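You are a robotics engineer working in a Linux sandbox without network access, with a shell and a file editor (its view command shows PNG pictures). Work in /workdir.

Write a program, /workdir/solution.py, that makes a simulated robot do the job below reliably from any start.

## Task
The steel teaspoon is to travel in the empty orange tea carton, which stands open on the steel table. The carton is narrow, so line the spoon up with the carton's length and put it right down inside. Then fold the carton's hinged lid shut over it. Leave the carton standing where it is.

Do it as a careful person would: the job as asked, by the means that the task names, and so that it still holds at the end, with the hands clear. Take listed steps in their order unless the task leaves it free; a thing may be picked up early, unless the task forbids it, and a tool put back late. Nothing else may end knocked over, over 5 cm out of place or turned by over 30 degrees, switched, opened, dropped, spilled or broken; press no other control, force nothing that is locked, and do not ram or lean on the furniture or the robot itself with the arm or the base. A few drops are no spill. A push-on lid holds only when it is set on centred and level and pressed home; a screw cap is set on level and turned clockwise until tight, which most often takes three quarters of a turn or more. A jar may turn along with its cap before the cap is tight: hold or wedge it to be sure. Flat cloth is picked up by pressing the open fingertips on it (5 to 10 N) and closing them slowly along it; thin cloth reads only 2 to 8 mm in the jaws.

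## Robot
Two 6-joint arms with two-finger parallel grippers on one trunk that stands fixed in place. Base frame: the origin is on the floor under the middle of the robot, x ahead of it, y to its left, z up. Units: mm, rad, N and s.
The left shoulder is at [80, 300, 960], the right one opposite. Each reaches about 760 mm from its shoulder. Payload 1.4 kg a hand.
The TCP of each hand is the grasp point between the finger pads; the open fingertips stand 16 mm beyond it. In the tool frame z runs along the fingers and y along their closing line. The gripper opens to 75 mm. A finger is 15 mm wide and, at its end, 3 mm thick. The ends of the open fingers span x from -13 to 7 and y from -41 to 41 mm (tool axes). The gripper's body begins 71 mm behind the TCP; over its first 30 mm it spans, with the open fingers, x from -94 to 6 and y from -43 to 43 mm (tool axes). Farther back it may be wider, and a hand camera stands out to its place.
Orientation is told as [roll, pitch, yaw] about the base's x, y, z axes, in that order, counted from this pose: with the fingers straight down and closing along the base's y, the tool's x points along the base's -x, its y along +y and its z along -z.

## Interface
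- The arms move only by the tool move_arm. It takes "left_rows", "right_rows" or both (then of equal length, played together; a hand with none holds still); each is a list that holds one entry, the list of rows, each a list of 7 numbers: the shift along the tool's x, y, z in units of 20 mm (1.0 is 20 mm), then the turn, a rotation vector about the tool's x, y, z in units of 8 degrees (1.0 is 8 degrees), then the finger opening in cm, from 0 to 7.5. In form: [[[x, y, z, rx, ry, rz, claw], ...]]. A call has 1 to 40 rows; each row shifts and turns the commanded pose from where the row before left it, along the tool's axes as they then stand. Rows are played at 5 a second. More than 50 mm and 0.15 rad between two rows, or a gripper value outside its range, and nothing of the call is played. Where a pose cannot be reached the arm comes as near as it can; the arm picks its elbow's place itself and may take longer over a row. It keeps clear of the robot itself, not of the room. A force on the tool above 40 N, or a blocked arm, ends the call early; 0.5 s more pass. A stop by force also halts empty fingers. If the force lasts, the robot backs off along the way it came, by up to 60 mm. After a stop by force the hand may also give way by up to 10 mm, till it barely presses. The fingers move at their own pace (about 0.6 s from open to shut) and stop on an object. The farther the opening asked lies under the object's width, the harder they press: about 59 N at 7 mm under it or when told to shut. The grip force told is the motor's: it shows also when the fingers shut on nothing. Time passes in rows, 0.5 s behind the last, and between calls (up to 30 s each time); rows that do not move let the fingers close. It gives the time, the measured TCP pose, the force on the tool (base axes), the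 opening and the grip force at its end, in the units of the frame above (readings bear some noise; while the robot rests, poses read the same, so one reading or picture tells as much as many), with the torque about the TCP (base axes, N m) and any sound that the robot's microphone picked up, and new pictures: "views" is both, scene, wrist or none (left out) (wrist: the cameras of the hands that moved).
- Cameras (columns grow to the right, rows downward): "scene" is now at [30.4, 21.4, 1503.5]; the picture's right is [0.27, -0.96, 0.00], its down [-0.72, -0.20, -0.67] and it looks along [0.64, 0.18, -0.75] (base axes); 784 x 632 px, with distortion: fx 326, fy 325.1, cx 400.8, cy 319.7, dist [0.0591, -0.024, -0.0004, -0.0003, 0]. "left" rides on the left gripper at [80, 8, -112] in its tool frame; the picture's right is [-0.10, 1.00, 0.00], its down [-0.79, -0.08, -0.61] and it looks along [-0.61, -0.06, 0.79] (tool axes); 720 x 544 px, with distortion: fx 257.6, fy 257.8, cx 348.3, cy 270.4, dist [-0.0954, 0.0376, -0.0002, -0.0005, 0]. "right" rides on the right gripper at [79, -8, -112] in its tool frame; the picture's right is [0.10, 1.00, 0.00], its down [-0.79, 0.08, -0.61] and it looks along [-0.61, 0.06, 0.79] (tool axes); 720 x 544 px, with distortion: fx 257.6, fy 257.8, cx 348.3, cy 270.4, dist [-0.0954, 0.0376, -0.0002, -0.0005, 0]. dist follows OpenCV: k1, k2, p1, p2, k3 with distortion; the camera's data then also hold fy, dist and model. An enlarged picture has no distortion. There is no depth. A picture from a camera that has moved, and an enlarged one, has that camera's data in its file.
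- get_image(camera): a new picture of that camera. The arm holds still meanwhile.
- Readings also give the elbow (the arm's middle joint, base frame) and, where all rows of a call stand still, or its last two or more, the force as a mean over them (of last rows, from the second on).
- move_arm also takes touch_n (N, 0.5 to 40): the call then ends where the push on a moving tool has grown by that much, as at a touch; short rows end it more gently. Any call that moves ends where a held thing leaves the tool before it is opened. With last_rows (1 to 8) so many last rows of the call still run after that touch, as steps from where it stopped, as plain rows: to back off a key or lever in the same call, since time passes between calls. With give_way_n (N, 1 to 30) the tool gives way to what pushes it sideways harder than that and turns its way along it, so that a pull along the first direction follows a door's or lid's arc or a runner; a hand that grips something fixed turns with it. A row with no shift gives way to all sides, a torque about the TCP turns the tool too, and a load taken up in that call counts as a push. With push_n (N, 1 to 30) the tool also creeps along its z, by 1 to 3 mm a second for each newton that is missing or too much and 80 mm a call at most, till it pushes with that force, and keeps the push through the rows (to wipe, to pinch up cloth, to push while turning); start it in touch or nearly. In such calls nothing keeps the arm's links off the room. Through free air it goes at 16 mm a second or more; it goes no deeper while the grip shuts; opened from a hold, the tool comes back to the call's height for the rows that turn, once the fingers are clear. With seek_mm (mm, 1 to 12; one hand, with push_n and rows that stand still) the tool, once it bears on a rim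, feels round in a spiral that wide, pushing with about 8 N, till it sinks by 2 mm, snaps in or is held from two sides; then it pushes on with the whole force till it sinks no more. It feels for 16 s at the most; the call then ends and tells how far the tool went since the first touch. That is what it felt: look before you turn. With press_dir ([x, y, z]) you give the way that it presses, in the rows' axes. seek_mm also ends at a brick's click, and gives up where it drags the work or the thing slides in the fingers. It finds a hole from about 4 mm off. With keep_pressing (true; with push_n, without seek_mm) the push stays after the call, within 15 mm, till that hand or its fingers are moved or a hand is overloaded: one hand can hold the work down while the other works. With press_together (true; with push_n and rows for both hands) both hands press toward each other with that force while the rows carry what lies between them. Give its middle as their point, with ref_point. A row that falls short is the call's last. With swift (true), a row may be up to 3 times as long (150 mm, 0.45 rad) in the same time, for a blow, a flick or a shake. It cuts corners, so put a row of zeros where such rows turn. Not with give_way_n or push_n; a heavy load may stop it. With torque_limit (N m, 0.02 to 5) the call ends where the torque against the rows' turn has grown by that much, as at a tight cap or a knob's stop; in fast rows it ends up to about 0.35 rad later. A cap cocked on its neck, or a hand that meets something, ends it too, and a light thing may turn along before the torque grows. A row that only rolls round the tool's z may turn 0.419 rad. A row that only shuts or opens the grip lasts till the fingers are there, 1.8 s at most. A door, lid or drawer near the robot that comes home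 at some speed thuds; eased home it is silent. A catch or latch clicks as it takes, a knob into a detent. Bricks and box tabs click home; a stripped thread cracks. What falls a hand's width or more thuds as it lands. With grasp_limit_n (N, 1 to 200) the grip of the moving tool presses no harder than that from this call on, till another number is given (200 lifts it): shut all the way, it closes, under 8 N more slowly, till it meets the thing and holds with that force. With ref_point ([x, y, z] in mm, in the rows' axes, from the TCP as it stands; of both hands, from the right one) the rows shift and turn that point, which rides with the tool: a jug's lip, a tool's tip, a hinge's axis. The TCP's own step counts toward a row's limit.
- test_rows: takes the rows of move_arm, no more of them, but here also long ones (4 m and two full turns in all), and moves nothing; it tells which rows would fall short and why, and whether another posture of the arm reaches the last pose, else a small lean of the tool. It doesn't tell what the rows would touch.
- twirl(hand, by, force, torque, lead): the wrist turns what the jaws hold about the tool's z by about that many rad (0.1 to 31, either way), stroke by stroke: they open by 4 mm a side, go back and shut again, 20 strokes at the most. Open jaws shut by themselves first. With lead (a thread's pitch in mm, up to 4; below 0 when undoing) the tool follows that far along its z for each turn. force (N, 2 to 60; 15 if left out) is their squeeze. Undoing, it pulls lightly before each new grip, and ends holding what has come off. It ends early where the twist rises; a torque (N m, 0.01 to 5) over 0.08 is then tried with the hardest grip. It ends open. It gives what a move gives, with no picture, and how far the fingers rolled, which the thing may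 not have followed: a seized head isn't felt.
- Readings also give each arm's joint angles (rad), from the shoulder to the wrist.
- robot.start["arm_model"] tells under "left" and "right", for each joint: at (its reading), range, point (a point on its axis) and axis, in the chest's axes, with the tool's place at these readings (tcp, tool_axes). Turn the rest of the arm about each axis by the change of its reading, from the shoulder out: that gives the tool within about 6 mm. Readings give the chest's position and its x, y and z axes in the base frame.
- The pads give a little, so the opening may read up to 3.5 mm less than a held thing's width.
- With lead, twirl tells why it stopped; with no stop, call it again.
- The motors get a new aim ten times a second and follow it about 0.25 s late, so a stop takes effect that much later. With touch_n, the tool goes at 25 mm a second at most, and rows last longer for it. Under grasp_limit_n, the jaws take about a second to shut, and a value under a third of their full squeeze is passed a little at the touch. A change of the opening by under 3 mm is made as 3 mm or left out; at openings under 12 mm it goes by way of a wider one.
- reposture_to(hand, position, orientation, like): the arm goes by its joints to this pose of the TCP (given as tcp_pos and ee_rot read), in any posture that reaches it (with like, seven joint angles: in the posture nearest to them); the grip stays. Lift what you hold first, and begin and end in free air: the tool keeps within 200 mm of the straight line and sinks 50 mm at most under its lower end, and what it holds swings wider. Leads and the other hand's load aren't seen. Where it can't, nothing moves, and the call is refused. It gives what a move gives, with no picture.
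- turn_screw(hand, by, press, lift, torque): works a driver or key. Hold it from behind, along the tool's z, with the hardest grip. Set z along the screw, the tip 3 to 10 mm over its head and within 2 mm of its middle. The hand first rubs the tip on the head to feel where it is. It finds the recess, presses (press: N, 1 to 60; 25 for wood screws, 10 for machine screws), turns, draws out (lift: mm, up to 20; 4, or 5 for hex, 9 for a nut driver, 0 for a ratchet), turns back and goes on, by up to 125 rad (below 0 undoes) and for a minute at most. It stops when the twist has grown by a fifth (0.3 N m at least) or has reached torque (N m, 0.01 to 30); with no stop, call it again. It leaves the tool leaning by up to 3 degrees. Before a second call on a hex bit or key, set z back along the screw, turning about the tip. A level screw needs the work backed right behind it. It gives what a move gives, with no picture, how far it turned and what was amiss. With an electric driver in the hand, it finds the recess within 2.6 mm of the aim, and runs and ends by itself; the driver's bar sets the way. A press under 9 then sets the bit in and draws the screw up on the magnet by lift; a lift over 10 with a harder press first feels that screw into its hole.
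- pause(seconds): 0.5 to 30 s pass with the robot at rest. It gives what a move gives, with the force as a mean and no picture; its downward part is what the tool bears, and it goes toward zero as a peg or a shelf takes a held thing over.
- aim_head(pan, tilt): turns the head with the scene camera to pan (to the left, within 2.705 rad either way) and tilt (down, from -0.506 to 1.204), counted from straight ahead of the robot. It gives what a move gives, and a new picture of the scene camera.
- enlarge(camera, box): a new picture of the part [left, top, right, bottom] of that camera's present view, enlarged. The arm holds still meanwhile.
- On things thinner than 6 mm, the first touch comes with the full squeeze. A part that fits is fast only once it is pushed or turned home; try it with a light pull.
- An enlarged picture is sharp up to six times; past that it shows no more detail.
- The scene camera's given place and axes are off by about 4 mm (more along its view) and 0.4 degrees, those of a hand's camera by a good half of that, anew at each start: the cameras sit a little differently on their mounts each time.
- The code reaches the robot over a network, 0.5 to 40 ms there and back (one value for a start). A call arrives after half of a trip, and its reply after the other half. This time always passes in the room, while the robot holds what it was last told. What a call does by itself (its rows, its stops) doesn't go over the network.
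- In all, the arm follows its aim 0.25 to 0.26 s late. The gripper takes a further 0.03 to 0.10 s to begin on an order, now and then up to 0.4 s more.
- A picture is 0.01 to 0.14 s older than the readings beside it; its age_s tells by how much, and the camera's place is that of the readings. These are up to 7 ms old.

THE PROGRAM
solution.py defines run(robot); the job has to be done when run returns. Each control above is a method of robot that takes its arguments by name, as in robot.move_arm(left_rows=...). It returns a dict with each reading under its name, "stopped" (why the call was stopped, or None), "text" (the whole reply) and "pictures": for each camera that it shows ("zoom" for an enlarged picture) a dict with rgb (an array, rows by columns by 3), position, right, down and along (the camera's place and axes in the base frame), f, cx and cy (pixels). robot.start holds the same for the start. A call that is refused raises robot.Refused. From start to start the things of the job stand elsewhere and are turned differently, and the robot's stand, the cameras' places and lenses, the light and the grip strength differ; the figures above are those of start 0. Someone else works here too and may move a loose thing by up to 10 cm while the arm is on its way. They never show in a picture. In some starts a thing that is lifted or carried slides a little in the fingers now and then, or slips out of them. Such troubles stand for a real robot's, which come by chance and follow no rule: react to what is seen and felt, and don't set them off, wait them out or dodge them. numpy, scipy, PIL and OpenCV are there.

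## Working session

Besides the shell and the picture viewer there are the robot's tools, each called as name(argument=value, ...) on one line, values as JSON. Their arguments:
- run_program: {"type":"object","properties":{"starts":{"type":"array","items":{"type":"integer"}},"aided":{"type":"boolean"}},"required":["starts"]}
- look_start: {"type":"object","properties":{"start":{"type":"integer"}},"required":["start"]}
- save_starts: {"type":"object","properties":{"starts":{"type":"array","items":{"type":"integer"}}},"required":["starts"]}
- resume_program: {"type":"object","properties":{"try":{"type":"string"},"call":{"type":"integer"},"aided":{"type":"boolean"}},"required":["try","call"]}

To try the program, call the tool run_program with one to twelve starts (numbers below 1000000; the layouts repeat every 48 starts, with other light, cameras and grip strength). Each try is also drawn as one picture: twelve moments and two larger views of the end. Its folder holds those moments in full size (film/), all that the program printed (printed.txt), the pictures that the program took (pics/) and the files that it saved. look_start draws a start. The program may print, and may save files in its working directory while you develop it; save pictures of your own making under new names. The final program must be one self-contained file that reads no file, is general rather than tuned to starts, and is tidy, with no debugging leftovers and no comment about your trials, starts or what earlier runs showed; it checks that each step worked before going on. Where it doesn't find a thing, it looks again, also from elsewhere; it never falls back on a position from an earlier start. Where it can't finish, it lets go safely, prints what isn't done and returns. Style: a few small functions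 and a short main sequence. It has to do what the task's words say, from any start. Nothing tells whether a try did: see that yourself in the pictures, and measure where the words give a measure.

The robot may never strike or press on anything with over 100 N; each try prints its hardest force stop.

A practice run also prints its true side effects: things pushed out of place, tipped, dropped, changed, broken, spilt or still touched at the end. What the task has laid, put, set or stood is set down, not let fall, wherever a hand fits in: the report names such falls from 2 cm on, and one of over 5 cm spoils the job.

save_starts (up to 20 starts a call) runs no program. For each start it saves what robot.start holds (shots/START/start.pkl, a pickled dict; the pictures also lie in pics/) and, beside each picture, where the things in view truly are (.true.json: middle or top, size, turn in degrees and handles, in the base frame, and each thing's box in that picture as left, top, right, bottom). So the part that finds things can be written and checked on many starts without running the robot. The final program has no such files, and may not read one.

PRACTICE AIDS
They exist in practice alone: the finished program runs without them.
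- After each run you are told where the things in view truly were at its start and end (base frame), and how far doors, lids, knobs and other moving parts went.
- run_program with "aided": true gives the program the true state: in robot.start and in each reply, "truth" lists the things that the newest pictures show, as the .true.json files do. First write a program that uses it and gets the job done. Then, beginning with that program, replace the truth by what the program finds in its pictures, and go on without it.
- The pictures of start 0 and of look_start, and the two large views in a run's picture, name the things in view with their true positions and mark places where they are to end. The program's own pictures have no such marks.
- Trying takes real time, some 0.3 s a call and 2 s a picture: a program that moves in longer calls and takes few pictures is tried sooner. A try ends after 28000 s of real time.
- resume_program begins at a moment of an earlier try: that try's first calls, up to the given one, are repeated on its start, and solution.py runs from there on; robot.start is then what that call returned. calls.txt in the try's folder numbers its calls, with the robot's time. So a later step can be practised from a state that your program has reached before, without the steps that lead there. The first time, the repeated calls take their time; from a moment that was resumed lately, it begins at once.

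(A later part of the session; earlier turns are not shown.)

```bash
cd /workdir && cat src/b_vis.py src/c_arm.py
```

```text
# ---------------------------------------------------------------- pictures

GRID = np.stack(np.meshgrid(np.arange(200, 900, 2.0), np.arange(-560, 560, 2.0), TABLE + 5, indexing='ij'), -1)[:, :, 0]


def camera(pic):
    return pose(np.stack([pic['right'], pic['down'], pic['along']], 1), pic['position'])


def project(pic, points):
    local = apply(inv(camera(pic)), points)
    x, y = np.moveaxis(np.clip(local[..., :2] / np.maximum(local[..., 2:], 1e-3), -2.5, 2.5), -1, 0)
    k1, k2, p1, p2, k3 = pic.get('dist', np.zeros(5))
    r = x * x + y * y
    gain = 1 + r * (k1 + r * (k2 + r * k3))
    x, y = x * gain + 2 * p1 * x * y + p2 * (r + 2 * x * x), y * gain + p1 * (r + 2 * y * y) + 2 * p2 * x * y
    return np.stack([pic['f'] * x + pic['cx'], pic.get('fy', pic['f']) * y + pic['cy']], -1)


def sample(image, pixels):
    flat = pixels.reshape(-1, pixels.shape[-2], 2).astype(np.float32)
    return cv2.remap(image, flat, None, cv2.INTER_LINEAR).reshape(pixels.shape[:-1] + image.shape[2:])


def blur(image, sigma):
    return cv2.GaussianBlur(image.astype(np.float32), (0, 0), sigma)


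def tones(pic):
    """Log brightness, with the colours stressed."""
    light = np.log(blur(pic['rgb'], 0.8) + 25)
    return 2 * light - light.mean(2, keepdims=True)


def orange(pic):
    r, g, b = np.moveaxis(blur(pic['rgb'], 1), -1, 0)
    total = r + g + b + 30
    return np.clip((r - g) / total * 10 - 0.8, 0, 1) * np.clip((g - b) / total * 25, 0, 1)


def new_orange(before, now, carton):
    """How many pixels near the carton are orange that were not in an earlier picture from the same place."""
    left, top, right, bottom = box_round(now, apply(carton, carton_points(LID_OPEN)), 100)
    fresh = (orange(now) > 0.7) & (cv2.dilate(orange(before), np.ones((5, 5))) < 0.4)
    return cv2.erode(fresh.astype(np.uint8), np.ones((3, 3)))[top:bottom, left:right].sum()


def edge_field(image, sigma):
    """Strength and doubled direction of the edges."""
    gx, gy = (cv2.Sobel(image, -1, *order, scale=1 / 8) for order in ((1, 0), (0, 1)))
    xx, xy, yy = (gx * gx).mean(2), (gx * gy).mean(2), (gy * gy).mean(2)
    return blur(np.stack([xx - yy, 2 * xy], -1) / (xx + yy + 0.012**2)[..., None], sigma)


def behind_carton(eye, points, lid):
    """Which points the carton hides from the eye, all in the carton's frame."""
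    hidden, ray = np.zeros(points.shape[:-1], bool), points - eye
    for corner, a, b in carton_faces(lid):
        t = ((corner - eye) @ np.cross(a, b)) / (ray @ np.cross(a, b) + 1e-9)
        hit = eye + t[..., None] * ray - corner
        inside = (abs(hit @ a / (a @ a) - 0.5) < 0.5) & (abs(hit @ b / (b @ b) - 0.5) < 0.5)
        hidden |= inside & (t > 0) & ((1 - t) * norm(ray, axis=-1) > 1.5)
    return hidden


def in_sight(pic, points, carton=None):
    """Which points lie in the picture, hidden neither by the camera's own hand nor by the carton."""
    pixels, eye = project(pic, points), pic['position']
    seen = ((pixels > 4) & (pixels < np.array(pic['rgb'].shape[1::-1]) - 4)).all(-1)
    if 'tool' in pic:
        local, start = apply(inv(pic['tool']), points), apply(inv(pic['tool']), eye[None])
        length = norm(local - start, axis=-1, keepdims=True)
        for way in range(50, 170, 5):
            seen &= hand_distance(start + (local - start) * np.minimum(way, length - 8) / length, pic['opening']) > 2
    if carton is not None:
        seen &= ~behind_carton(apply(inv(carton), eye[None])[0], apply(inv(carton), points), LID_OPEN)
    return seen


def normals(pic, T, points, ways):
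    pixels = project(pic, apply(T, points))
    along = project(pic, apply(T, points + ways)) - pixels
    return pixels, along[..., ::-1] * [-1, 1] / (norm(along, axis=-1, keepdims=True) + 1e-9)


def edge_match(pic, field, T, points, ways):
    """How well the picture's edges run along a model's, at each of its points."""
    pixels, across = normals(pic, T, points, ways)
    f, u, v = sample(field, pixels), across[..., 0], across[..., 1]
    return f[..., 0] * (u * u - v * v) + f[..., 1] * 2 * u * v


def snap(pic, image, place, x, span, points, ways, reach):
    """Pull the pose place(x) onto the edges within reach pixels; also tells which points have met one."""
    pixels, across = normals(pic, place(x), points, ways)
    offsets = np.arange(-reach - 1, reach + 1.1, 0.5)
    line = pixels[:, None] + across[:, None] * offsets[:, None]
    profile = sum(sample(image, line + k * across[:, None, ::-1] * [1, -1]) for k in (-2, 0, 2)) / 3
    slope = norm(profile[:, 2:] - profile[:, :-2], axis=-1) / 3**0.5
    left, mid, right, offsets = slope[:, :-2], slope[:, 1:-1], slope[:, 2:], offsets[2:-2]
    peaks = (mid >= left) & (mid >= right)
    best = np.arange(len(points)), (peaks * mid / (mid + 0.02) * np.exp(-0.5 * (offsets / reach)**2)).argmax(1)
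    fine = 0.25 * np.clip((left - right) / (left - 2 * mid + right - 1e-9), -1, 1)
    found = pixels + across * (offsets + fine)[best][:, None]
    weight = (peaks * np.clip(mid / 0.012 - 0.3, 0, 1))[best]

    def miss(x):
        return ((project(pic, apply(place(x), points)) - found) * across).sum(1)

    x = least_squares(lambda x: np.r_[miss(x) * weight, x / span], x, bounds=(-1.3 * span, 1.3 * span), loss='cauchy',
                      f_scale=max(0.7, reach / 4), x_scale=span, max_nfev=8).x
    return x, weight * (abs(miss(x)) < 1.3)


# ---------------------------------------------------------------- seeing the carton

def carton_look(pic, T, lid):
    """The carton's visible edges, and spots on its faces with +1 for orange outside and -1 for inside."""
    eye, edges, spots, signs = apply(inv(T), pic['position'][None])[0], {}, [], []
    patch = np.stack(np.meshgrid(*[np.linspace(0.06, 0.94, 7)] * 2), -1).reshape(-1, 2)
    for k, (corner, a, b) in enumerate(carton_faces(lid)):
        outside = (eye - corner) @ np.cross(a, b) > 0
        for start, way in ((corner, a), (corner, b), (corner + a, b), (corner + b, a)):
            if outside or min(start[2], start[2] + way[2]) >= RIM:
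                edges[tuple(np.round(start / 2 + way / 4))] = trace([start, start + way], 4)
        if k < 5:
            spots.append(corner + patch @ [a, b])
            signs.append(np.full(len(patch), 1 if outside else -1))
    (points, ways), spots = map(np.vstack, zip(*edges.values())), np.vstack(spots)
    a, b = (in_sight(pic, apply(T, p)) & ~behind_carton(eye, p, lid) for p in (points, spots))
    return points[a], ways[a], spots[b], np.concatenate(signs)[b]


def carton_mismatch(pic):
    """A function that rates carton poses against the picture, lower being better."""
    field, colour = edge_field(tones(pic), 2.5), blur(orange(pic), 2)

    def mismatch(T, points, ways, spots, signs):
        if min(len(points), len(spots)) < 40:
            return np.zeros(T.shape[:-2])
        paint = (sample(colour, project(pic, apply(T, spots))) - 0.5) * signs
        return -edge_match(pic, field, T, points[::2], ways[::2]).mean(-1) - 0.5 * paint.mean(-1)
    return mismatch


def fit_carton(pic, place, span, lid=LID_OPEN):
    """The carton's pose place(x) with x within the span, and the share of its edges that were found."""
    image, mismatch, look = tones(pic), carton_mismatch(pic), carton_look(pic, place(0 * span), lid)
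    x, _ = evolve(lambda X: mismatch(place(X), *look), -span, span, 1500, 16)
    for reach in (6, 4, 3, 2):
        points, ways, _, _ = carton_look(pic, place(x), lid)
        if len(points) < 40:
            return place(x), 0.0
        x, met = snap(pic, image, place, x, span, points, ways, reach)
    return place(x), met.mean()


def guess_carton(pic, lid):
    """The carton's rough pose anywhere on the table, found round the largest orange patch."""
    patch = blur(sample(orange(pic), project(pic, GRID + [0, 0, 45])), 20)
    x, y, _ = GRID[np.unravel_index(patch.argmax(), patch.shape)]
    mismatch, tries = carton_mismatch(pic), []
    for yaw in range(0, 360, 20):
        look = carton_look(pic, on_table(x, y, yaw), lid)
        tries.append(evolve(lambda X: mismatch(on_table(*X.T), *look),
                            [x - 90, y - 90, yaw - 12], [x + 90, y + 90, yaw + 12], 800, 8))
    return on_table(*min(tries, key=lambda found: found[1])[0])


def lid_angle(pic, carton):
    mismatch, angles = carton_mismatch(pic), np.arange(0, LID_OPEN + 1, 1.5)
    _, y, z = apply(inv(carton), pic['position'][None])[0]
    edge_on = np.exp(-(sin(angles - atan(z - RIM, 29 - y)) / 0.12)**2)
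    angle = angles[np.argmin([mismatch(carton, *carton_look(pic, carton, lid)) for lid in angles] + 0.15 * edge_on)]
    return LID_OPEN if angle > LID_OPEN - 6 else angle


# ---------------------------------------------------------------- seeing the spoon and the fingers

def roughness(pic, carton):
    """Top view of the table: 0 where it is bare, 1 at edges and things, and 0.5 where it is not seen."""
    light = np.log(pic['rgb'].mean(2) + 25)
    detail = sample(blur(abs(blur(light, 0.7) - blur(light, 1.6)), 0.7), project(pic, GRID))
    seen = in_sight(pic, GRID, carton)
    grain = np.percentile(detail[seen], 25) if seen.any() else 0
    return np.where(seen, 1 - np.exp(-(over(detail - grain) / (2.5 * grain + 0.003))**2), 0.5).astype(np.float32)


def bare_table(rough, room):
    """Top view of the distance to the nearest edge or other thing, on the piece of table round the carton."""
    local = apply(inv(room.spoon), GRID)
    own = np.hypot(over(abs(local[..., 0]) - 65), local[..., 1]) < 30
    _, marks, sizes, _ = cv2.connectedComponentsWithStats(((rough > 0.35) & ~own).astype(np.uint8))
    clear = (marks == 0) | (sizes[marks, cv2.CC_STAT_AREA] < 25)
    bare = 2 * cv2.distanceTransform(clear.astype(np.uint8), cv2.DIST_L2, 5)
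    _, pieces = cv2.connectedComponents((bare > 18).astype(np.uint8))
    near = off_line(GRID, room.carton[:3, 3], room.spoon[:3, 3]) < 90
    return bare * (pieces == np.bincount(pieces[near & (bare > 18)], minlength=1).argmax())


def guess_spoons(rough, count):
    """Poses of the most spoon-like marks in the top view."""
    cells, yaws = np.stack(np.meshgrid(*[np.arange(-100, 101, 2.0)] * 2, indexing='ij'), -1), range(0, 360, 6)
    scores = []
    for yaw in yaws:
        x, y = np.moveaxis(cells @ turn('z', yaw)[:2, :2], -1, 0)
        off = np.maximum(abs(y) - np.interp(x, SPOON_X, SPOON_Y), abs(x) - 70)
        on, round_it = off < 1, abs(off - 19) < 7
        scores.append(cv2.filter2D(rough, -1, on / on.sum() - round_it / round_it.sum()))
    best, yaw = np.max(scores, 0), np.array(yaws)[np.argmax(scores, 0)]
    for _ in range(count):
        cell = np.unravel_index(best.argmax(), best.shape)
        yield on_table(*GRID[cell][:2], yaw[cell])
        best[norm(GRID - GRID[cell], axis=-1) < 70] = -1


def fit_spoon(pic, place, span, carton=None):
    """The spoon's pose place(x) with x within the span, and how well its outline was found, up to 1."""
    image = tones(pic)
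    if 'tool' in pic:                   # from close by, the spoon's blurred mirror image in the steel would mislead
        image -= 0.8 * blur(image, 3)
    field, x = edge_field(image, 2), 0 * span

    def outline(x):
        seen = in_sight(pic, apply(place(x), SPOON_OUTLINE[0]), carton)
        return SPOON_OUTLINE[0][seen], SPOON_OUTLINE[1][seen]

    def mismatch(X):
        match = edge_match(pic, field, place(X), points, ways)
        beyond = edge_match(pic, field, place(X), points + 2.5 * np.cross([0, 0, 1], ways), ways)
        return np.average(0.7 * over(beyond) - match, axis=-1, weights=1 + 4 * abs(ways[:, 1]))

    points, ways = outline(x)
    if len(points) >= 30:
        x, _ = evolve(mismatch, -span, span, 4000, 16)
    for reach in (4, 3, 2):
        points, ways = outline(x)
        if len(points) < 30:
            return place(x), 0.0
        x, met = snap(pic, image, place, x, span, points, ways, reach)
    match = edge_match(pic, edge_field(image, 1.2), place(x), points, ways)
    eye = apply(inv(place(x)), pic['position'][None])[0]
    plain = min(1, 0.55 + 0.6 * len(points) / len(SPOON_OUTLINE[0]), 0.5 + 1.5 * abs(eye[2]) / norm(eye))
    return place(x), plain * np.average(met + match, weights=1 + 4 * abs(ways[:, 1])) / 2


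def fit_fingers(pic, tool, opening):
    """By what shift the fingers appear off the tool's pose in their own camera's picture."""
    edge = np.array([(6.8, 20.9, -45.9), (6.8, 15.4, -32.9), (6.8, 7.3, -13.9), (6.8, 2.3, 13.3), (6.8, -0.3, 13.3),
                     (-3.2, -0.5, 13.3), (-30.2, 0.9, -13.9), (-49.2, 2.8, -32.9)]) + [0, opening / 2, 0]
    points, ways = map(np.vstack, zip(trace(edge, 2), trace(edge * [1, -1, 1], 2)))
    field, span = edge_field(tones(pic), 1), np.full(3, 8.0)

    def place(x):
        return tool @ shift(*x.T)

    x, _ = evolve(lambda X: -edge_match(pic, field, place(X), points, ways).mean(-1), -span, span, rounds=10)
    x, met = snap(pic, tones(pic), place, x, span, points, ways, 2)
    return shift(*x * (met.mean() > 0.6))


def box_round(pic, points, margin):
    """The part of the picture that holds these points with some millimetres to spare."""
    around = np.vstack([np.eye(3), -np.eye(3)])[:, None] * margin
    pixels, size = project(pic, (points + around).reshape(-1, 3)), np.array(pic['rgb'].shape[1::-1])
    low = np.clip(pixels.min(0), 0, size - 40)
    return [int(v) for v in (*low, *np.clip(pixels.max(0), low + 40, size))]


# ---------------------------------------------------------------- the robot

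class Head:
    """The scene camera."""

    def __init__(self, robot):
        self.robot = robot

    def look(self, pan=None):
        if pan is not None:
            self.robot.aim_head(pan=pan, tilt=0.85)
        return self.robot.get_image(camera='scene')['pictures']['scene']

    def enlarge(self, box):
        return self.robot.enlarge(camera='scene', box=box)['pictures']['zoom']


class Arm:
    """One arm with its camera. It learns from sights of the carton where its hand truly is."""

    def __init__(self, robot, side):
        self.robot, self.side, self.sign = robot, side, 1 if side == 'left' else -1
        self.shoulder = np.array([60, 300 * self.sign, 960.0])
        self.low = np.array([-22.5 * self.sign - 38, -25, 27, -83, -68, -112])
        self.high = np.array([-22.5 * self.sign + 38, 85, 160, 83, 68, 112])
        self.error, self.sights = np.zeros(9), []       # offsets of the six joints and of the shoulder
        self.lag, self.held = np.zeros(6), None         # what the soft joints trail by; the spoon in the tool's frame
        self.read(robot.start)
        self.aim, self.opening = self.reading, self.width
        pic = robot.start['pictures'][side]
        self.unskew = inv(fit_fingers(pic, self.reading, self.width))
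        self.mount = self.unskew @ inv(self.reading) @ camera(pic)

    def read(self, reply):
        axes = Rotation.from_euler('xyz', reply[self.side + '_ee_rot']).as_matrix() @ np.diag([-1, 1, -1])
        self.reading = pose(axes, reply[self.side + '_tcp_pos'])
        self.q, self.width = joint_angles(self.shoulder, self.reading), reply[self.side + '_grip_width']

    def links(self, q, error=None):
        error = self.error if error is None else error
        return links(self.shoulder + error[6:], q + error[:6])

    def tool(self, q=None):
        return self.links(self.q if q is None else q)[2]

    def joints(self, T):
        return joint_angles(self.shoulder + self.error[6:], T, self.low[2] + self.error[2]) - self.error[:6]

    def raised(self, q, height):
        """The joint angles with the hand this much higher, lifted from the shoulder."""
        reach = norm(self.tool(q)[..., :2, 3] - self.shoulder[:2], axis=-1) - 20
        return q - np.degrees(height / reach)[..., None] * np.eye(6)[1]

    def within(self, q):
        return np.clip(q, self.low - [2, 2, 0, 2, 2, 2], self.high + 2)

    def strain(self, q):
        """By how many degrees these joint angles pass the limits."""
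        return (over(self.low - q) + over(q - self.high)).sum(-1)

    def learn(self, true_tool):
        """Take in one more sight of the tool's true pose; sights from postures like this one count more."""
        self.sights.append((self.q, true_tool))
        angles, tools = map(np.array, zip(*self.sights))
        doubt = np.outer(1 + 1.5 * np.tanh(norm(angles - self.q, axis=1) / 30), [0.8, 0.8, 0.8, 0.2, 0.2, 0.2])
        self.error = least_squares(lambda e: np.r_[(step(self.links(angles, e)[2], tools) / doubt).ravel(),
                                                   e[:6] / 2.5, e[6:] / 10], self.error, loss='soft_l1', f_scale=2).x

    def corrected(self, pic):
        eye = self.tool() @ self.unskew @ inv(self.reading) @ camera(pic)
        return dict(pic, right=eye[:3, 0], down=eye[:3, 1], along=eye[:3, 2], position=eye[:3, 3],
                    tool=self.tool(), opening=self.width)

    def look(self):
        self.read(self.robot.pause(seconds=0.5))
        return self.corrected(self.robot.get_image(camera=self.side)['pictures'][self.side])

    def enlarge(self, box):
        return self.corrected(self.robot.enlarge(camera=self.side, box=box)['pictures']['zoom'])

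    def send(self, rows):
        rows = [[*map(float, row), self.opening / 10] for row in rows]
        reply = self.robot.move_arm(**{self.side + '_rows': [rows]}, grasp_limit_n=12)
        self.read(reply)
        note_move(self, rows, reply)  # dev
        if reply['stopped']:
            self.aim, self.lag = self.reading, np.zeros(6)
            if 'left the tool' in reply['stopped']:
                raise Slip('the spoon slipped')
            raise Setback(f"the {self.side} arm was {reply['stopped']}")

    def move(self, path, pace=30.0):
        """Go through these joint angles, by up to pace millimetres a row."""
        corners = [joint_angles(self.shoulder, self.aim)] + [self.within(q) + self.lag for q in path]
        poses = [self.aim]
        for a, b in zip(corners, corners[1:]):
            fine = links(self.shoulder, np.linspace(a, b, 21))[2]
            rows = step(fine[:-1], fine[1:])
            size = max(norm(rows[:, :3], axis=1).max(), 4.5 * norm(rows[:, 3:], axis=1).max()) * 20
            poses += list(links(self.shoulder, np.linspace(a, b, int(size / pace) + 2)[1:])[2])
        for k in range(0, len(poses) - 1, 39):
            part = np.array(poses[k:k + 40])
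            self.aim = part[-1]
            self.send([*step(part[:-1], part[1:]) / [20, 20, 20, 8, 8, 8], np.zeros(6)])

    def feed(self, path, pace=8.0):
        """Go through these joint angles one by one, each time making up for what the soft joints fell short."""
        for q in path:
            self.move([q], pace)
            self.lag = np.clip(self.lag + 0.6 * (self.within(q) - self.q), -2.5, 2.5)

    def grip(self, opening):
        self.opening = opening
        self.send(np.zeros((7 if opening == SHUT else 3, 6)))
```

```bash
cd /workdir && cat src/z_dev.py build.py dev/sub.py dev/off.py dev/t_top.py; ls runs | tail -8
```

```text
import json,pickle,time,traceback
from types import SimpleNamespace
DEV=SimpleNamespace(truth={},n=0,calls=0,t0=time.process_time(),f=None,robot=None,brief=[])
def log(*a,brief=False):
    t=' '.join(str(v) for v in a)
    DEV.f.write(f'[{DEV.calls}] {t}\n');DEV.f.flush()
    if brief: DEV.brief.append(t)
def r1(v,n=1): return np.round(np.asarray(v,float),n).tolist()
def true_pose(name):
    t=DEV.truth.get(name)
    if t is None: return None
    return on_table(*t['centre'][:2],t['yaw'])
def rel(room_carton,T):
    S,C=true_pose('teaspoon'),true_pose('tea box')
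    if S is None or C is None: return ''
    t=DEV.truth['teaspoon']
    est=C@inv(room_carton)@T
    c=(est@[0,0,7,1])[:3]
    return f"err {r1(c-t['centre'])} yaw {(atan(est[1,0],est[0,0])-t['yaw']+180)%360-180:.1f} tilt est {np.degrees(np.arccos(est[2,2])):.0f} true {t.get('tilt')}"
def overlay(pic,P,name,extra=None):
    DEV.n+=1;im=np.ascontiguousarray(pic['rgb'][...,::-1])
    pickle.dump(({k:v for k,v in pic.items() if k!='rgb'},cv2.imencode('.png',im)[1],extra,dict(DEV.truth)),open(f'd{DEV.n:02d}_{name}.pkl','wb'))
    for u,v in project(pic,P):
        if abs(u)<3000 and abs(v)<3000: cv2.circle(im,(int(u*8),int(v*8)),8,(0,255,0),-1,cv2.LINE_AA,3)
    cv2.imwrite(f'o{DEV.n:02d}_{name}.jpg',im);return f'o{DEV.n:02d}'
def note_move(arm,rows,r):
    d=step(arm.aim,arm.reading);want=links(arm.shoulder,joint_angles(arm.shoulder,arm.aim)-arm.lag)[2]
    odd=[l for l in r['text'].split('\n') if not l.startswith(('left_','right_','time_s','chest','head pan','truth')) and l.strip() and 'played' not in l][:3]
    log('   mv',arm.side[0],len(rows),r1(arm.tool()[:3,3],0),'miss',r1(arm.reading[:3,3]-want[:3,3]),f'{norm(step(want,arm.reading)[3:]):.1f}','F',r1(r[arm.side+'_contact_force'],0),'w',arm.width,r['stopped'] or '',[o[:150] for o in odd if 'heard' in o or 'reach' in o or 'short' in o] or '')
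    if r['stopped']: log('STOP',r['stopped'],brief='left the tool' not in r['stopped'])
def note_carton(pic,T,q,lid):
    C=true_pose('tea box');log('carton',overlay(pic,apply(T,carton_look(pic,T,lid)[0]),'carton',dict(T=T,lid=lid)),f'q{q:.2f}','lid',lid,r1(T[:3,3]),'' if C is None else r1(step(C,T)))
def note_lid(pic,room): log('LID',room.lid,overlay(pic,apply(room.carton,carton_look(pic,room.carton,room.lid)[0]),'lid',dict(T=room.carton,lid=room.lid)),brief=True)
def note_sight(arm,room,pic,seen,q,q0):
    log('sight',arm.side,overlay(pic,apply(seen,carton_look(pic,seen,room.lid)[0]),'sight',dict(T=seen,lid=room.lid,prior=room.carton)),f'q{q0:.2f} {q:.2f}','tool off',r1(step(arm.tool(),room.carton@inv(seen)@arm.tool())),'carton',r1(step(room.carton,seen)))
def note_spoon(pic,room,T,q,qs):
    log('spoon','wrist' if 'tool' in pic else 'head',overlay(pic,apply(T,SPOON_OUTLINE[0]),'spoon',dict(T=T,carton=room.carton)),f'q{q:.2f}',r1(qs,2),r1(T[:2,3]),rel(room.carton,T))
def note_hold(arm,pic,T,q,pivot):
    log('hold',overlay(pic,apply(T,SPOON_OUTLINE[0]),'hold',dict(T=T,held=arm.held,carton=DEV.room.carton)),f'q{q:.2f}','w',arm.width,r1(step(arm.tool()@arm.held@pivot,T@pivot)),'nominal',rel(DEV.room.carton,arm.tool()@arm.held),'| fit',rel(DEV.room.carton,T))
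def gdesc(g): return f"f{g.facing} s{g.along:.0f} p{g.pitch} l{g.lean:.0f} k{g.skew}"
def note_pick(room,least,arm,grip,put,takes,n):
    DEV.n+=1;im=room.picture['rgb'][...,::-1].copy()
    for u,v in project(room.picture,GRID[::5,::5][room.bare[::5,::5]>25]): cv2.circle(im,(int(u),int(v)),0,(255,0,0),-1)
    if put is not None: cv2.circle(im,tuple(int(v) for v in project(room.picture,put[None,:3,3])[0]),4,(0,255,0),-1)
    cv2.imwrite(f'o{DEV.n:02d}_bare.jpg',im)
    log(f"(dir {takes[:,0].min():.0f} best {min(g[2] for g in room.grips):.0f} n{n})",'' if put is None else r1(put[:2,3],0))
    log(f"{'PICK' if put is None else 'STAGE'} {least:.0f} {arm.side[0]} {gdesc(grip)}",brief=True)
def note_dip(arm,room,x,c,end,way,wc,bottom): log(f'DIP {c:.0f}/{wc:.0f}',brief=True);log(end,r1(x,0),'clear',r1(clearance(arm,bottom+way*np.linspace(0,1,7)[:,None],room,LOOSE,arm.held),0))
def note_fold(arm,x,c): log(f'fold {arm.side[0]} {c:.0f}',r1(x,0))
def note_in(arm,room):
    if not DEV.aided: return
    pic=arm.look();Head(arm.robot).look();S,C=true_pose('teaspoon'),true_pose('tea box');t=DEV.truth.get('teaspoon')
    if arm.held is not None: log('in',overlay(pic,apply(arm.tool()@arm.held,SPOON_OUTLINE[0]),'in'),rel(room.carton,arm.tool()@arm.held))
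    log('in',r1(apply(inv(C),np.array([t['centre']]))[0],0),t.get('tilt'),brief=arm.held is None)
class Spy:
    def __init__(s,robot): s.robot=robot;s.start=robot.start;s.take(robot.start)
    def take(s,r):
        for t in r.get('truth') or []: DEV.truth[t['name']]=t
    def __getattr__(s,k):
        f=getattr(s.robot,k)
        if k=='Refused': return f
        def g(**kw):
            DEV.calls+=1;r=f(**kw);s.take(r);return r
        return g
real_run=run
def run(robot):
    DEV.f=open('log.txt','w');DEV.aided='truth' in robot.start
    try: real_run(Spy(robot))
    except Exception as e:
        log(traceback.format_exc());log('CRASH',repr(e),brief=True)
    log(f'cpu {time.process_time()-DEV.t0:.0f} calls {DEV.calls}',brief=True)
    print(' | '.join(DEV.brief)[-600:])
import sys,glob
parts=[open(f).read() for f in sorted(glob.glob('src/[a-y]_*.py'))]
s=''.join(parts)
if sys.argv[1:]==['final']: s=''.join(l for l in s.splitlines(True) if not l.rstrip().endswith('# dev'))
else: s+=open('src/z_dev.py').read()+''.join(open(f).read() for f in sys.argv[1:])
open('solution.py','w').write(s);compile(s,'solution.py','exec');print(len(s.splitlines()),'lines')
import re
def _p(f): return '/workdir/'+f if f.endswith('.py') else '/workdir/src/'+f+'.py'
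def sub(f,a,b):
    f=_p(f);s=open(f).read()
    if s.count(a)!=1: print('SUB FAILED',f,s.count(a),a[:80]);return
    open(f,'w').write(s.replace(a,b))
def redef(f,name,new):
    f=_p(f);s=open(f).read()
    m=re.search(r'^def '+name+r'\(.*?\n(?=\n*\S|\Z)(?!\n* )',s,re.S|re.M)
    if not m: print('REDEF FAILED',f,name);return
    open(f,'w').write(s[:m.start()]+new.strip('\n')+'\n'+s[m.end():])
from types import SimpleNamespace
import sys,time,pickle;sys.path.insert(0,'dev')
from tools import *
exec(''.join(open(f'src/{f}.py').read() for f in('a_geo','b_vis','c_arm','d_plan')))
LOG=[]
def note_plan(arm,spoon,x,c): LOG.append(f"{arm.side[0]}{'free' if spoon is None else 'dir'} {c:.0f} s{x[0]:.0f} p{x[1]:.0f} a{x[2]:.0f} r{x[4]:.0f} g{x[7]:.0f}")
def note_shift(arm,facing,along,pitch,lean,spot,c): LOG.append(f"SHIFT {arm.side[0]} {c:.0f} f{facing} s{along:.0f} p{pitch:.0f} l{lean:.0f} {np.round(spot)}")
def note_dip(arm,room,x,c,end,way,wc,bottom): LOG.append(f"DIP {c:.0f} way {wc:.0f}")
def note_fold(arm,x,c): LOG.append(f"{arm.side[0]}fold {c:.0f} {x.round().astype(int)}")
def setup(s):
    st=pickle.load(open(f'shots/{s}/start.pkl','rb'));rb=SimpleNamespace(start=st)
    arms=[Arm(rb,h) for h in('left','right')];sp,b=layout(s)
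    room=SimpleNamespace(carton=on_table(*b['centre'][:2],b['yaw']),lid=LID_OPEN,spoon=on_table(*sp['centre'][:2],sp['yaw']),tried=[],roll=0)
    return st,arms,room

def gdesc(g): return 'none' if g is None else f"f{g.facing} s{g.along:.0f} p{g.pitch} l{g.lean} k{g.skew}"
def note_pick(room,least,arm,grip,put,takes,n):
    t=f"{least:.0f} (dir {takes[:,0].min():.0f} 1st {takes.min():.0f} best {min(g[2] for g in room.grips):.0f} n{n}) {arm.side[0]} {gdesc(grip)}"
    if put is not None: t+=f" -> {put[:2,3].round()}"
    LOG.append(t)
exec(open('dev/off.py').read())
from multiprocessing import Pool
def one(s):
    LOG.clear();t=time.time()
    st,arms,room=setup(s);pic=st['pictures']['scene']
    room.bare=bare_table(roughness(pic,room.carton),room)
    room.grips=final_grips(arms,room)
    im=sample(pic['rgb'],project(pic,GRID))[...,::-1].copy()
    im[(room.bare>25)]=im[(room.bare>25)]*0.7+np.array([60,0,0])
    spots=bare_spots(room)[0]
    takes=np.array([dip+easiest(arm,room,spots,grip)[0] for arm,grip,dip in room.grips]);who=takes.argmin(0)
    def px(p): return tuple(int(v) for v in (p[1::-1]-GRID[0,0,1::-1])/2)
    for T,c,w in zip(spots,takes.min(0),who):
        if c<130: cv2.circle(im,px(T[:3,3]),1,(0,255,0) if room.grips[w][0].side=='left' else (0,0,255),-1)
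    for p in apply(room.carton,carton_points(105)): cv2.circle(im,px(p),0,(0,255,255),-1)
    for p in apply(room.spoon,SPOON_OUTLINE[0]): cv2.circle(im,px(p),0,(255,0,255),-1)
    try: arm,grip,put=plan_pick(arms,room)
    except Exception as e: put=None
    if put is not None: cv2.circle(im,px(put[:3,3]),5,(255,255,0),1)
    cv2.imwrite(f'view/top{s}.png',im[::-1,::-1])
    return f"{s} {LOG[0]} "+f'{time.time()-t:.0f}s'
if __name__=='__main__':
    with Pool(2) as p:
        for r in p.imap(one,[int(a) for a in sys.argv[1:]] or range(48)): print(r)
030_start27
030_start43
031_start56
031_start61
031_start70
031_start72
031_start87
031_start90
```

```bash
cd /workdir && grep -v ' mv ' runs/031_start70/log.txt | cut -c1-220 | head -70
```

```text
[4] carton o01 q0.85 lid 105.0 [572.3, 190.3, 910.1] [0.2, -0.9, 6.1, 0.0, 0.0, 0.3]
[8] sight left o02 q0.83 0.88 tool off [-1.7, 0.7, 6.9, -1.5, 0.5, 1.7] carton [3.7, -0.6, 7.8, 0.1, -1.6, 1.7]
[12] sight left o03 q0.82 0.86 tool off [1.5, 0.3, 2.5, -0.2, -0.1, -0.4] carton [-0.3, -2.5, 1.6, -0.1, 0.4, -0.3]
[16] sight left o04 q0.87 0.93 tool off [0.0, -0.3, -1.8, -0.2, 0.2, 0.2] carton [1.5, 1.5, -1.4, 0.2, -0.2, 0.2]
[21] sight right o05 q0.93 0.86 tool off [-6.8, 1.8, -2.3, 1.7, -0.6, 2.6] carton [15.3, -3.2, -2.8, -1.5, -2.5, 1.1]
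[25] sight right o06 q0.94 0.86 tool off [0.4, 0.1, -4.9, -0.6, 0.5, -0.2] carton [-0.1, 1.4, -3.7, -0.8, -0.2, -0.2]
[29] sight right o07 q0.99 0.84 tool off [-0.0, -0.2, 0.3, 0.4, 0.4, 0.1] carton [-1.1, 0.7, 0.7, 0.3, 0.1, 0.3]
[32] carton o08 q0.86 lid 105.0 [572.2, 190.4, 910.2] [0.1, -1.0, 6.2, 0.0, 0.0, 0.3]
[34] spoon head o09 q0.67 [0.67, 0.34, 0.29, 0.37] [691.0, -67.9] err [-1.1, -3.7, 0.0] yaw -0.9 tilt est 1 true 0
[34] (dir inf best 53 n1501) [456.0, 104.0]
[34] STAGE 179 r f0 s12 p48 l21 k-30
[39] spoon wrist o11 q0.77 [0.77] [689.9, -64.0] err [-2.0, 0.1, -5.2] yaw 0.0 tilt est 2 true 0
[39] ease inf lean 0
[39] ! the spoon lies beyond this grip
[42] carton o12 q0.86 lid 105.0 [572.2, 190.3, 910.2] [0.1, -1.0, 6.2, 0.0, 0.0, 0.3]
[44] spoon head o13 q0.67 [0.67, 0.47, 0.31, 0.36] [691.0, -67.8] err [-1.0, -3.6, 0.0] yaw -0.9 tilt est 1 true 0
[44] (dir inf best 53 n1501) [476.0, 22.0]
[44] STAGE 198 r f0 s12 p48 l21 k-30
[49] spoon wrist o15 q0.72 [0.72] [688.7, -64.4] err [-3.3, -0.2, -5.6] yaw -0.0 tilt est 1 true 0
[49] ease inf lean 0
[49] ! the spoon lies beyond this grip
[52] carton o16 q0.85 lid 105.0 [572.2, 190.3, 910.2] [0.1, -1.0, 6.2, 0.0, 0.0, 0.3]
[54] spoon head o17 q0.69 [0.69, 0.51, 0.32, 0.34] [691.0, -67.8] err [-1.0, -3.6, 0.0] yaw -0.9 tilt est 1 true 0
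[54] (dir inf best 53 n1501) [504.0, -39.0]
[54] STAGE 211 r f0 s1 p48 l28 k-15
[59] spoon wrist o19 q0.74 [0.74] [689.0, -61.9] err [-3.0, 2.3, -6.4] yaw 0.1 tilt est 1 true 0
[59] ease inf lean 0
[59] ! the spoon lies beyond this grip
[62] carton o20 q0.85 lid 105.0 [572.2, 190.3, 910.2] [0.1, -1.0, 6.2, 0.0, 0.0, 0.3]
[64] spoon head o21 q0.67 [0.67, 0.34, 0.31, 0.33] [691.0, -67.8] err [-1.0, -3.6, 0.0] yaw -0.9 tilt est 1 true 0
[64] (dir inf best 53 n1501) [468.0, 54.0]
[64] STAGE 218 r f0 s12 p48 l21 k-30
[69] spoon wrist o23 q0.73 [0.73] [689.5, -63.7] err [-2.5, 0.5, -5.9] yaw -0.1 tilt est 1 true 0
[69] ease inf lean 0
[69] ! the spoon lies beyond this grip
[72] carton o24 q0.84 lid 105.0 [572.3, 190.4, 910.1] [0.1, -1.0, 6.1, 0.0, 0.0, 0.3]
[74] spoon head o25 q0.67 [0.67, 0.33, 0.29, 0.37] [691.0, -67.9] err [-0.9, -3.6, 0.0] yaw -0.9 tilt est 1 true 0
[74] (dir inf best 53 n1501) [463.0, 45.0]
[74] STAGE 228 r f0 s1 p48 l28 k-15
[79] spoon wrist o27 q0.72 [0.72] [688.1, -62.7] err [-3.6, 1.6, -6.3] yaw 0.5 tilt est 2 true 0
[79] ease inf lean 0
[79] ! the spoon lies beyond this grip
[82] carton o28 q0.86 lid 105.0 [572.3, 190.4, 910.1] [0.2, -1.0, 6.1, 0.0, 0.0, 0.3]
[84] spoon head o29 q0.68 [0.68, 0.34, 0.28, 0.36] [691.0, -67.8] err [-1.0, -3.6, 0.0] yaw -0.9 tilt est 1 true 0
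[84] (dir inf best 53 n1501) [453.0, 87.0]
[84] STAGE 239 r f0 s12 p48 l21 k-30
[89] spoon wrist o31 q0.71 [0.71] [688.9, -64.5] err [-3.0, -0.2, -5.0] yaw -0.1 tilt est 1 true 0
[89] ease inf lean 0
[89] ! the spoon lies beyond this grip
[92] carton o32 q0.85 lid 105.0 [572.2, 190.3, 910.1] [0.1, -1.0, 6.1, 0.0, 0.0, 0.3]
[94] spoon head o33 q0.67 [0.67, 0.35, 0.38, 0.39] [691.0, -67.8] err [-0.9, -3.6, 0.0] yaw -0.9 tilt est 1 true 0
[94] (dir inf best 53 n1501) [507.0, -13.0]
[94] STAGE 252 r f0 s1 p48 l28 k-15
[99] spoon wrist o35 q0.71 [0.71] [688.0, -62.9] err [-3.7, 1.3, -6.2] yaw 0.3 tilt est 3 true 0
[99] ease inf lean 0
[99] ! the spoon lies beyond this grip
[102] carton o36 q0.85 lid 105.0 [572.3, 190.4, 910.1] [0.2, -1.0, 6.1, 0.0, 0.0, 0.3]
[104] spoon head o37 q0.68 [0.68, 0.52, 0.36, 0.33] [691.0, -67.9] err [-1.0, -3.6, 0.0] yaw -0.9 tilt est 1 true 0
[104] (dir inf best 53 n1501) [506.0, -61.0]
[104] STAGE 257 r f0 s12 p40 l35 k0
[109] spoon wrist o39 q0.69 [0.69] [688.1, -62.5] err [-3.6, 1.8, -5.5] yaw 0.4 tilt est 3 true 0
[109] ease inf lean 0
[109] ! the spoon lies beyond this grip
[112] carton o40 q0.86 lid 105.0 [572.2, 190.3, 910.2] [0.1, -1.0, 6.2, 0.0, 0.0, 0.3]
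[114] spoon head o41 q0.68 [0.68, 0.46, 0.31, 0.36] [691.0, -67.9] err [-1.1, -3.7, 0.0] yaw -0.9 tilt est 1 true 0
[114] (dir inf best 53 n1501) [471.0, 47.0]
[114] STAGE 257 r f0 s12 p48 l21 k-30
[119] spoon wrist o43 q0.74 [0.74] [688.0, -63.0] err [-3.9, 1.2, -6.0] yaw 0.1 tilt est 2 true 0
[119] ease inf lean 0
[119] ! the spoon lies beyond this grip
```

```bash
cd /workdir && for s in 61 87 56; do echo == $s; grep -v ' mv ' runs/031_start$s/log.txt | grep -v 'carton o\|sight ' | cut -c1-200 | head -60; done
```

```text
== 61
[26] new orange 420
[26] ! the carton has been moved
[60] spoon head o16 q0.69 [0.69, 0.39, 0.34, 0.38] [737.9, -122.9] err [4.9, 1.2, 0.0] yaw 0.2 tilt est 4 true 0
[60] (dir inf best 47 n1501) [582.0, -97.0]
[60] STAGE 420 r f180 s-10 p-48 l-42 k-30
[60] ! the spoon is out of reach
[64] spoon head o19 q0.70 [0.7, 0.48, 0.36, 0.41] [738.0, -122.8] err [5.0, 1.3, 0.0] yaw 0.4 tilt est 4 true 0
[64] (dir inf best 47 n1501) [583.0, -101.0]
[64] STAGE 421 r f180 s-10 p-48 l-42 k-30
[64] ! the spoon is out of reach
[68] spoon head o22 q0.70 [0.7, 0.38, 0.35, 0.37] [737.9, -122.9] err [5.0, 1.3, 0.0] yaw 0.3 tilt est 4 true 0
[68] (dir inf best 47 n1501) [582.0, -244.0]
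[68] STAGE 421 r f180 s-10 p-48 l-42 k-30
[68] ! the spoon is out of reach
[72] spoon head o25 q0.69 [0.69, 0.38, 0.36, 0.37] [737.9, -122.9] err [4.9, 1.2, 0.0] yaw 0.2 tilt est 4 true 0
[72] (dir inf best 47 n1501) [584.0, -238.0]
[72] STAGE 424 r f180 s-10 p-48 l-42 k-30
[72] ! the spoon is out of reach
[76] spoon head o28 q0.72 [0.72, 0.36, 0.36, 0.37] [737.9, -122.8] err [5.0, 1.3, 0.0] yaw 0.3 tilt est 4 true 0
[76] (dir inf best 47 n1501) [570.0, -220.0]
[76] STAGE 423 r f180 s-10 p-48 l-42 k-30
[76] ! the spoon is out of reach
[80] spoon head o31 q0.69 [0.69, 0.45, 0.36, 0.39] [737.9, -122.9] err [4.9, 1.3, 0.0] yaw 0.2 tilt est 4 true 0
[80] (dir inf best 47 n1501) [584.0, -217.0]
[80] STAGE 424 r f180 s-10 p-48 l-42 k-30
[80] ! the spoon is out of reach
[84] spoon head o34 q0.71 [0.71, 0.35, 0.36, 0.39] [738.0, -122.8] err [5.0, 1.3, 0.0] yaw 0.3 tilt est 4 true 0
[84] (dir inf best 47 n1501) [580.0, -212.0]
[84] STAGE 423 r f180 s-10 p-48 l-42 k-30
[84] ! the spoon is out of reach
[88] spoon head o37 q0.69 [0.69, 0.47, 0.36, 0.4] [737.9, -122.9] err [4.9, 1.3, 0.0] yaw 0.2 tilt est 4 true 0
[88] (dir inf best 47 n1501) [587.0, -234.0]
[88] STAGE 421 r f180 s-10 p-48 l-42 k-30
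[88] ! the spoon is out of reach
[92] spoon head o40 q0.71 [0.71, 0.39, 0.35, 0.4] [737.9, -122.8] err [4.9, 1.3, 0.0] yaw 0.3 tilt est 4 true 0
[92] (dir inf best 47 n1501) [579.0, -82.0]
[92] STAGE 419 r f180 s-10 p-48 l-42 k-30
[92] ! the spoon is out of reach
[96] spoon head o43 q0.70 [0.7, 0.44, 0.35, 0.37] [737.9, -122.9] err [4.9, 1.3, 0.0] yaw 0.2 tilt est 4 true 0
[96] (dir inf best 47 n1501) [569.0, -234.0]
[96] STAGE 423 r f180 s-10 p-48 l-42 k-30
[96] ! the spoon is out of reach
[100] spoon head o46 q0.70 [0.7, 0.36, 0.37, 0.42] [737.9, -122.9] err [5.0, 1.3, 0.0] yaw 0.3 tilt est 4 true 0
[100] (dir inf best 47 n1501) [585.0, -265.0]
[100] STAGE 421 r f180 s-10 p-48 l-42 k-30
[100] ! the spoon is out of reach
[100] cpu 97 calls 100
== 87
[34] spoon head o09 q0.64 [0.64, 0.47, 0.35, 0.4] [765.5, -133.3] err [1.7, 1.0, 0.0] yaw 0.5 tilt est 4 true 0
[34] (dir inf best 60 n1501) [511.0, 184.0]
[34] STAGE 296 r f180 s-56 p-48 l-14 k0
[39] spoon wrist o11 q0.65 [0.65] [761.6, -134.1] err [-2.0, -0.0, 2.0] yaw 0.6 tilt est 2 true 0
[39] ease 35 lean -7
[47] touch [1.1, -0.8, -0.7] tool axes [-0.8, 0.0, 1.9, 0.0, -0.2, -0.1]
[49] width 2.0
[58] touch [3.0, 2.6, -0.3, -0.4, -0.2] tool axes [-1.1, -0.1, 1.6, -0.2, -0.3, -0.1]
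[66] spoon head o13 q0.76 [0.76, 0.49, 0.39, 0.38] [512.0, 196.3] err [2.2, 1.3, -0.0] yaw 0.2 tilt est 16 true 18
[66] (dir 60 best 60 n1501) [507.0, 218.0]
[66] STAGE 95 l f0 s1 p-16 l7 k-15
[71] spoon wrist o15 q0.77 [0.77] [511.4, 194.6] err [1.7, -0.5, 1.3] yaw -0.5 tilt est 17 true 18
[71] ease 25 lean 8
[79] touch [1.7, 0.7, 0.6] tool axes [0.6, 0.4, -0.5, 0.2, 0.2, 0.2]
[81] width 2.5
[88] touch [0.7, 0.5, 0.4] tool axes [0.2, 0.9, -0.4, 0.1, 0.1, 0.1]
[96] spoon head o17 q0.69 [0.69, 0.3, 0.39, 0.4] [504.8, 220.0] err [2.0, 0.3, 0.0] yaw 0.3 tilt est 16 true 18
[96] (dir 60 best 60 n1501) [496.0, 238.0]
[96] STAGE 94 l f0 s1 p-24 l7 k-15
[101] spoon wrist o19 q0.74 [0.74] [504.9, 219.2] err [2.2, -0.5, -2.6] yaw -0.5 tilt est 16 true 18
[101] ease 25 lean 8
[108] touch [1.1, 1.0, 0.9] tool axes [0.2, -0.3, -0.8, 0.0, 0.4, 0.1]
[110] width 5.6
[117] touch [2.8, 2.5, 2.4] tool axes [0.8, 0.2, -2.3, -0.1, 0.1, -0.1]
[125] spoon head o21 q0.69 [0.69, 0.39, 0.36, 0.4] [494.2, 239.0] err [1.3, 0.1, 0.0] yaw 0.2 tilt est 16 true 18
[125] (dir 60 best 60 n1501) [488.0, 226.0]
[125] STAGE 94 l f0 s1 p-8 l7 k-15
[130] spoon wrist o23 q0.80 [0.8] [493.8, 238.0] err [0.8, -0.8, 0.6] yaw -0.7 tilt est 16 true 18
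[130] ease 25 lean 8
[137] touch [0.6, -0.2, -0.2] tool axes [0.0, 1.4, -0.0, 0.2, 0.3, 0.4]
[139] width 2.5
[147] touch [3.4, -0.7, -0.8, -0.9] tool axes [-0.0, 0.2, 0.9, -0.0, -0.1, -0.0]
[155] spoon head o25 q0.73 [0.73, 0.49, 0.35, 0.47] [496.4, 227.5] err [1.0, -1.1, 0.0] yaw 0.1 tilt est 14 true 18
[155] (dir 60 best 60 n1501) 
[155] PICK 60 l f0 s-32 p-8 l13 k0
[160] spoon wrist o27 q0.70 [0.7] [497.5, 227.6] err [2.4, -0.9, -2.8] yaw -0.9 tilt est 13 true 18
[160] ease 20 lean 11
[169] touch [3.1, -1.7, -1.8, -1.9] tool axes [-0.9, -1.0, 2.0, -0.5, -0.2, -0.1]
[173] touch [-1.5, -1.7, -1.8] tool axes [-0.0, -2.4, 2.3, -0.3, 0.1, 0.0]
[175] width 7.0
[178] hold o28 q0.70 w 7.0 [0.6, -1.2, -0.1, -1.1, 2.0, 0.1] nominal err [1.9, -2.3, -0.3] yaw -0.9 tilt est 20 true 24 | fit err [1.4, -3.1, -1.7] yaw -0.1 tilt est 19 true 24
[178] DIP 57/3
[178] 180 [60.0, 9.0, -21.0, 64.0, 0.0, 0.0] clear [7.0, 11.0, 12.0, 12.0, 14.0, 18.0, 28.0]
[182] hold o29 q0.74 w 7.0 [0.2, 1.3, 1.9, 0.9, 0.6, 0.3] nominal err [2.8, -2.3, -0.0] yaw -1.2 tilt est 74 true 72 | fit err [0.7, -1.7, -0.2] yaw -1.9 tilt est 74 true 72
[186] new orange 0
[190] new orange 0
[194] new orange 0
[198] new orange 0
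[201] in o30 err [1.5, 0.5, -0.5] yaw -0.3 tilt est 63 true 61
[201] in [-29.0, 3.0, 69.0] 61
[205] in [2.0, 12.0, 11.0] 18
[217] inside view 4
[222] spoon wrist o32 q0.86 [0.38, 0.38, 0.86, 0.71] [637.4, 38.3] err [-1.6, -0.9, 4.2] yaw 0.3 tilt est 16 true 18
[222] fold l 23 [-57.0, 44.0, 91.0, 37.0, -58.0, 22.0, 6.0, 2.0]
[222] fold r 39 [39.0, 50.0, 94.0, -37.0, -26.0, 26.0, -2.0, 5.0]
[222] FOLD l 23
[229] new orange 0
[244] touch [5.3, 0.7, -0.1, -0.2, -0.2, -0.5] tool axes [0.6, 0.2, 0.5, 0.2, 0.5, -0.2]
[248] DONE lid 0.0
[248] cpu 74 calls 248
== 56
[34] spoon head o09 q0.69 [0.69, 0.47, 0.44, 0.52] [695.3, -133.0] err [3.2, -5.2, 0.0] yaw 0.3 tilt est 2 true 0
[34] (dir inf best 61 n1501) [607.0, -164.0]
[34] STAGE 119 r f180 s-26 p-48 l7 k0
[39] spoon wrist o11 q0.67 [0.67] [685.1, -130.3] err [-6.9, -2.3, -0.5] yaw -0.0 tilt est 4 true 0
[39] ease 25 lean 7
[48] touch [4.1, -2.3, -3.6, -3.6] tool axes [2.5, -0.1, 2.7, 0.2, 0.2, -0.1]
[50] width 6.2
[60] touch [1.4, 0.6, -1.0, -3.0, -3.2, -3.1] tool axes [1.7, -1.1, 2.7, -0.3, -1.0, 0.5]
[68] spoon head o13 q0.62 [0.62, 0.4, 0.38, 0.4] [614.4, -160.8] err [1.1, -2.1, 0.0] yaw 0.2 tilt est 1 true 3
[68] (dir 73 best 61 n1501) 
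[68] PICK 73 r f0 s-32 p-8 l-7 k0
[73] spoon wrist o15 q0.78 [0.78] [607.8, -158.3] err [-5.4, 0.3, -2.5] yaw 0.3 tilt est 1 true 3
[73] ease 25 lean -7
[81] touch [-4.0, -4.7, -4.8] tool axes [-1.2, -1.1, 4.6, 0.3, -0.2, 0.3]
[83] width 7.2
[86] hold o16 q0.69 w 7.2 [-1.9, -0.6, -0.1, 4.5, 0.9, 1.5] nominal err [-4.1, -0.9, -3.0] yaw -2.1 tilt est 3 true 4 | fit err [-4.4, -2.7, -3.6] yaw -0.6 tilt est 1 true 4
[86] DIP 67/8
[86] 180 [70.0, 12.0, 26.0, 67.0, 6.0, 2.0] clear [6.0, 8.0, 10.0, 12.0, 13.0, 17.0, 20.0]
[87] STOP stopped in row 9 (right hand): the held thing left the tool; the commanded pose is now the measured one
[87] ! the spoon slipped
[92] spoon head o18 q0.73 [0.73, 0.53, 0.46, 0.44] [635.0, -105.0] err [0.4, -1.8, 0.0] yaw -0.1 tilt est 15 true 18
[92] (dir inf best 61 n1501) [595.0, -121.0]
[92] STAGE 188 r f180 s-10 p-48 l0 k-45
[97] spoon wrist o20 q0.66 [0.66] [632.6, -102.9] err [-2.2, 0.3, -3.2] yaw 0.7 tilt est 14 true 18
[97] ease 40 lean -2
[106] touch [-1.4, -4.2, -4.0, -4.3] tool axes [3.2, 0.5, 2.8, -0.3, 0.2, 0.2]
[108] width 2.5
[117] touch [-0.8, -1.7, -3.7, -3.9, -4.1] tool axes [3.0, -0.5, 2.8, -0.8, -0.1, 0.4]
[125] spoon head o22 q0.73 [0.73, 0.34, 0.45, 0.36] [590.4, -123.6] err [-0.2, -2.6, 0.0] yaw -0.2 tilt est 15 true 18
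[125] (dir 230 best 61 n1501) [612.0, -237.0]
[125] STAGE 138 r f180 s1 p-48 l7 k-30
[130] spoon wrist o24 q0.70 [0.7] [587.6, -125.4] err [-2.7, -4.4, -0.4] yaw 0.2 tilt est 17 true 18
[130] ease 25 lean 8
[139] touch [1.7, -3.1, -3.7, -3.8] tool axes [2.7, 0.4, 2.9, -0.4, 0.3, 0.4]
[141] width 2.1
[149] touch [3.0, -0.7, -1.4, -1.5] tool axes [0.5, -0.5, 1.7, -0.1, -0.2, -0.1]
[157] spoon head o26 q0.72 [0.72, 0.33, 0.4, 0.34] [615.9, -232.0] err [-0.8, -4.2, 0.0] yaw -0.1 tilt est 15 true 18
[157] (dir 231 best 61 n1501) [610.0, -239.0]
[157] STAGE 136 r f180 s1 p-48 l7 k-30
[162] spoon wrist o28 q0.66 [0.66] [612.7, -233.3] err [-3.7, -5.5, -0.1] yaw 0.3 tilt est 17 true 18
[162] ease 28 lean 8
[171] touch [0.7, -1.9, -3.4, -3.7] tool axes [2.3, -1.1, 2.8, -0.2, 0.0, 0.6]
[173] width 2.1
[180] touch [1.3, -0.4, -0.3] tool axes [-0.2, -1.5, 0.6, 0.1, -0.1, -0.3]
[188] spoon head o30 q0.72 [0.72, 0.35, 0.36, 0.33] [610.5, -236.1] err [-0.0, -3.5, 0.0] yaw 0.2 tilt est 15 true 18
[188] (dir 230 best 61 n1501) [603.0, -191.0]
[188] STAGE 136 r f0 s1 p-32 l0 k-15
[193] spoon wrist o32 q0.73 [0.73] [606.1, -235.9] err [-4.1, -3.2, -2.2] yaw 1.2 tilt est 17 true 18
[193] ease 46 lean 1
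[203] touch [2.6, -0.5, -1.0, -2.5, -2.5] tool axes [-0.3, 0.7, 2.8, 0.3, 1.2, 0.3]
[205] width 5.7
[212] touch [-1.8, -2.2, -3.1] tool axes [-1.4, 1.0, 2.8, 0.1, 0.3, 0.2]
[220] spoon head o34 q0.72 [0.72, 0.49, 0.46, 0.38] [602.8, -189.7] err [-0.7, -2.9, 0.0] yaw 0.3 tilt est 15 true 18
[220] (dir 230 best 61 n1501) [597.0, -176.0]
[220] STAGE 137 r f180 s1 p-48 l7 k-30
[225] spoon wrist o36 q0.66 [0.66] [600.0, -191.2] err [-3.3, -4.3, -0.1] yaw 0.7 tilt est 17 true 18
[225] ease 25 lean 8
[234] touch [-1.1, -3.1, -3.9, -3.3] tool axes [2.8, -1.0, 1.7, -0.6, -0.3, 0.7]
[236] STOP stopped in row 8 (right hand): the held thing left the tool; the commanded pose is now the measured one
[236] ! the spoon slipped
```

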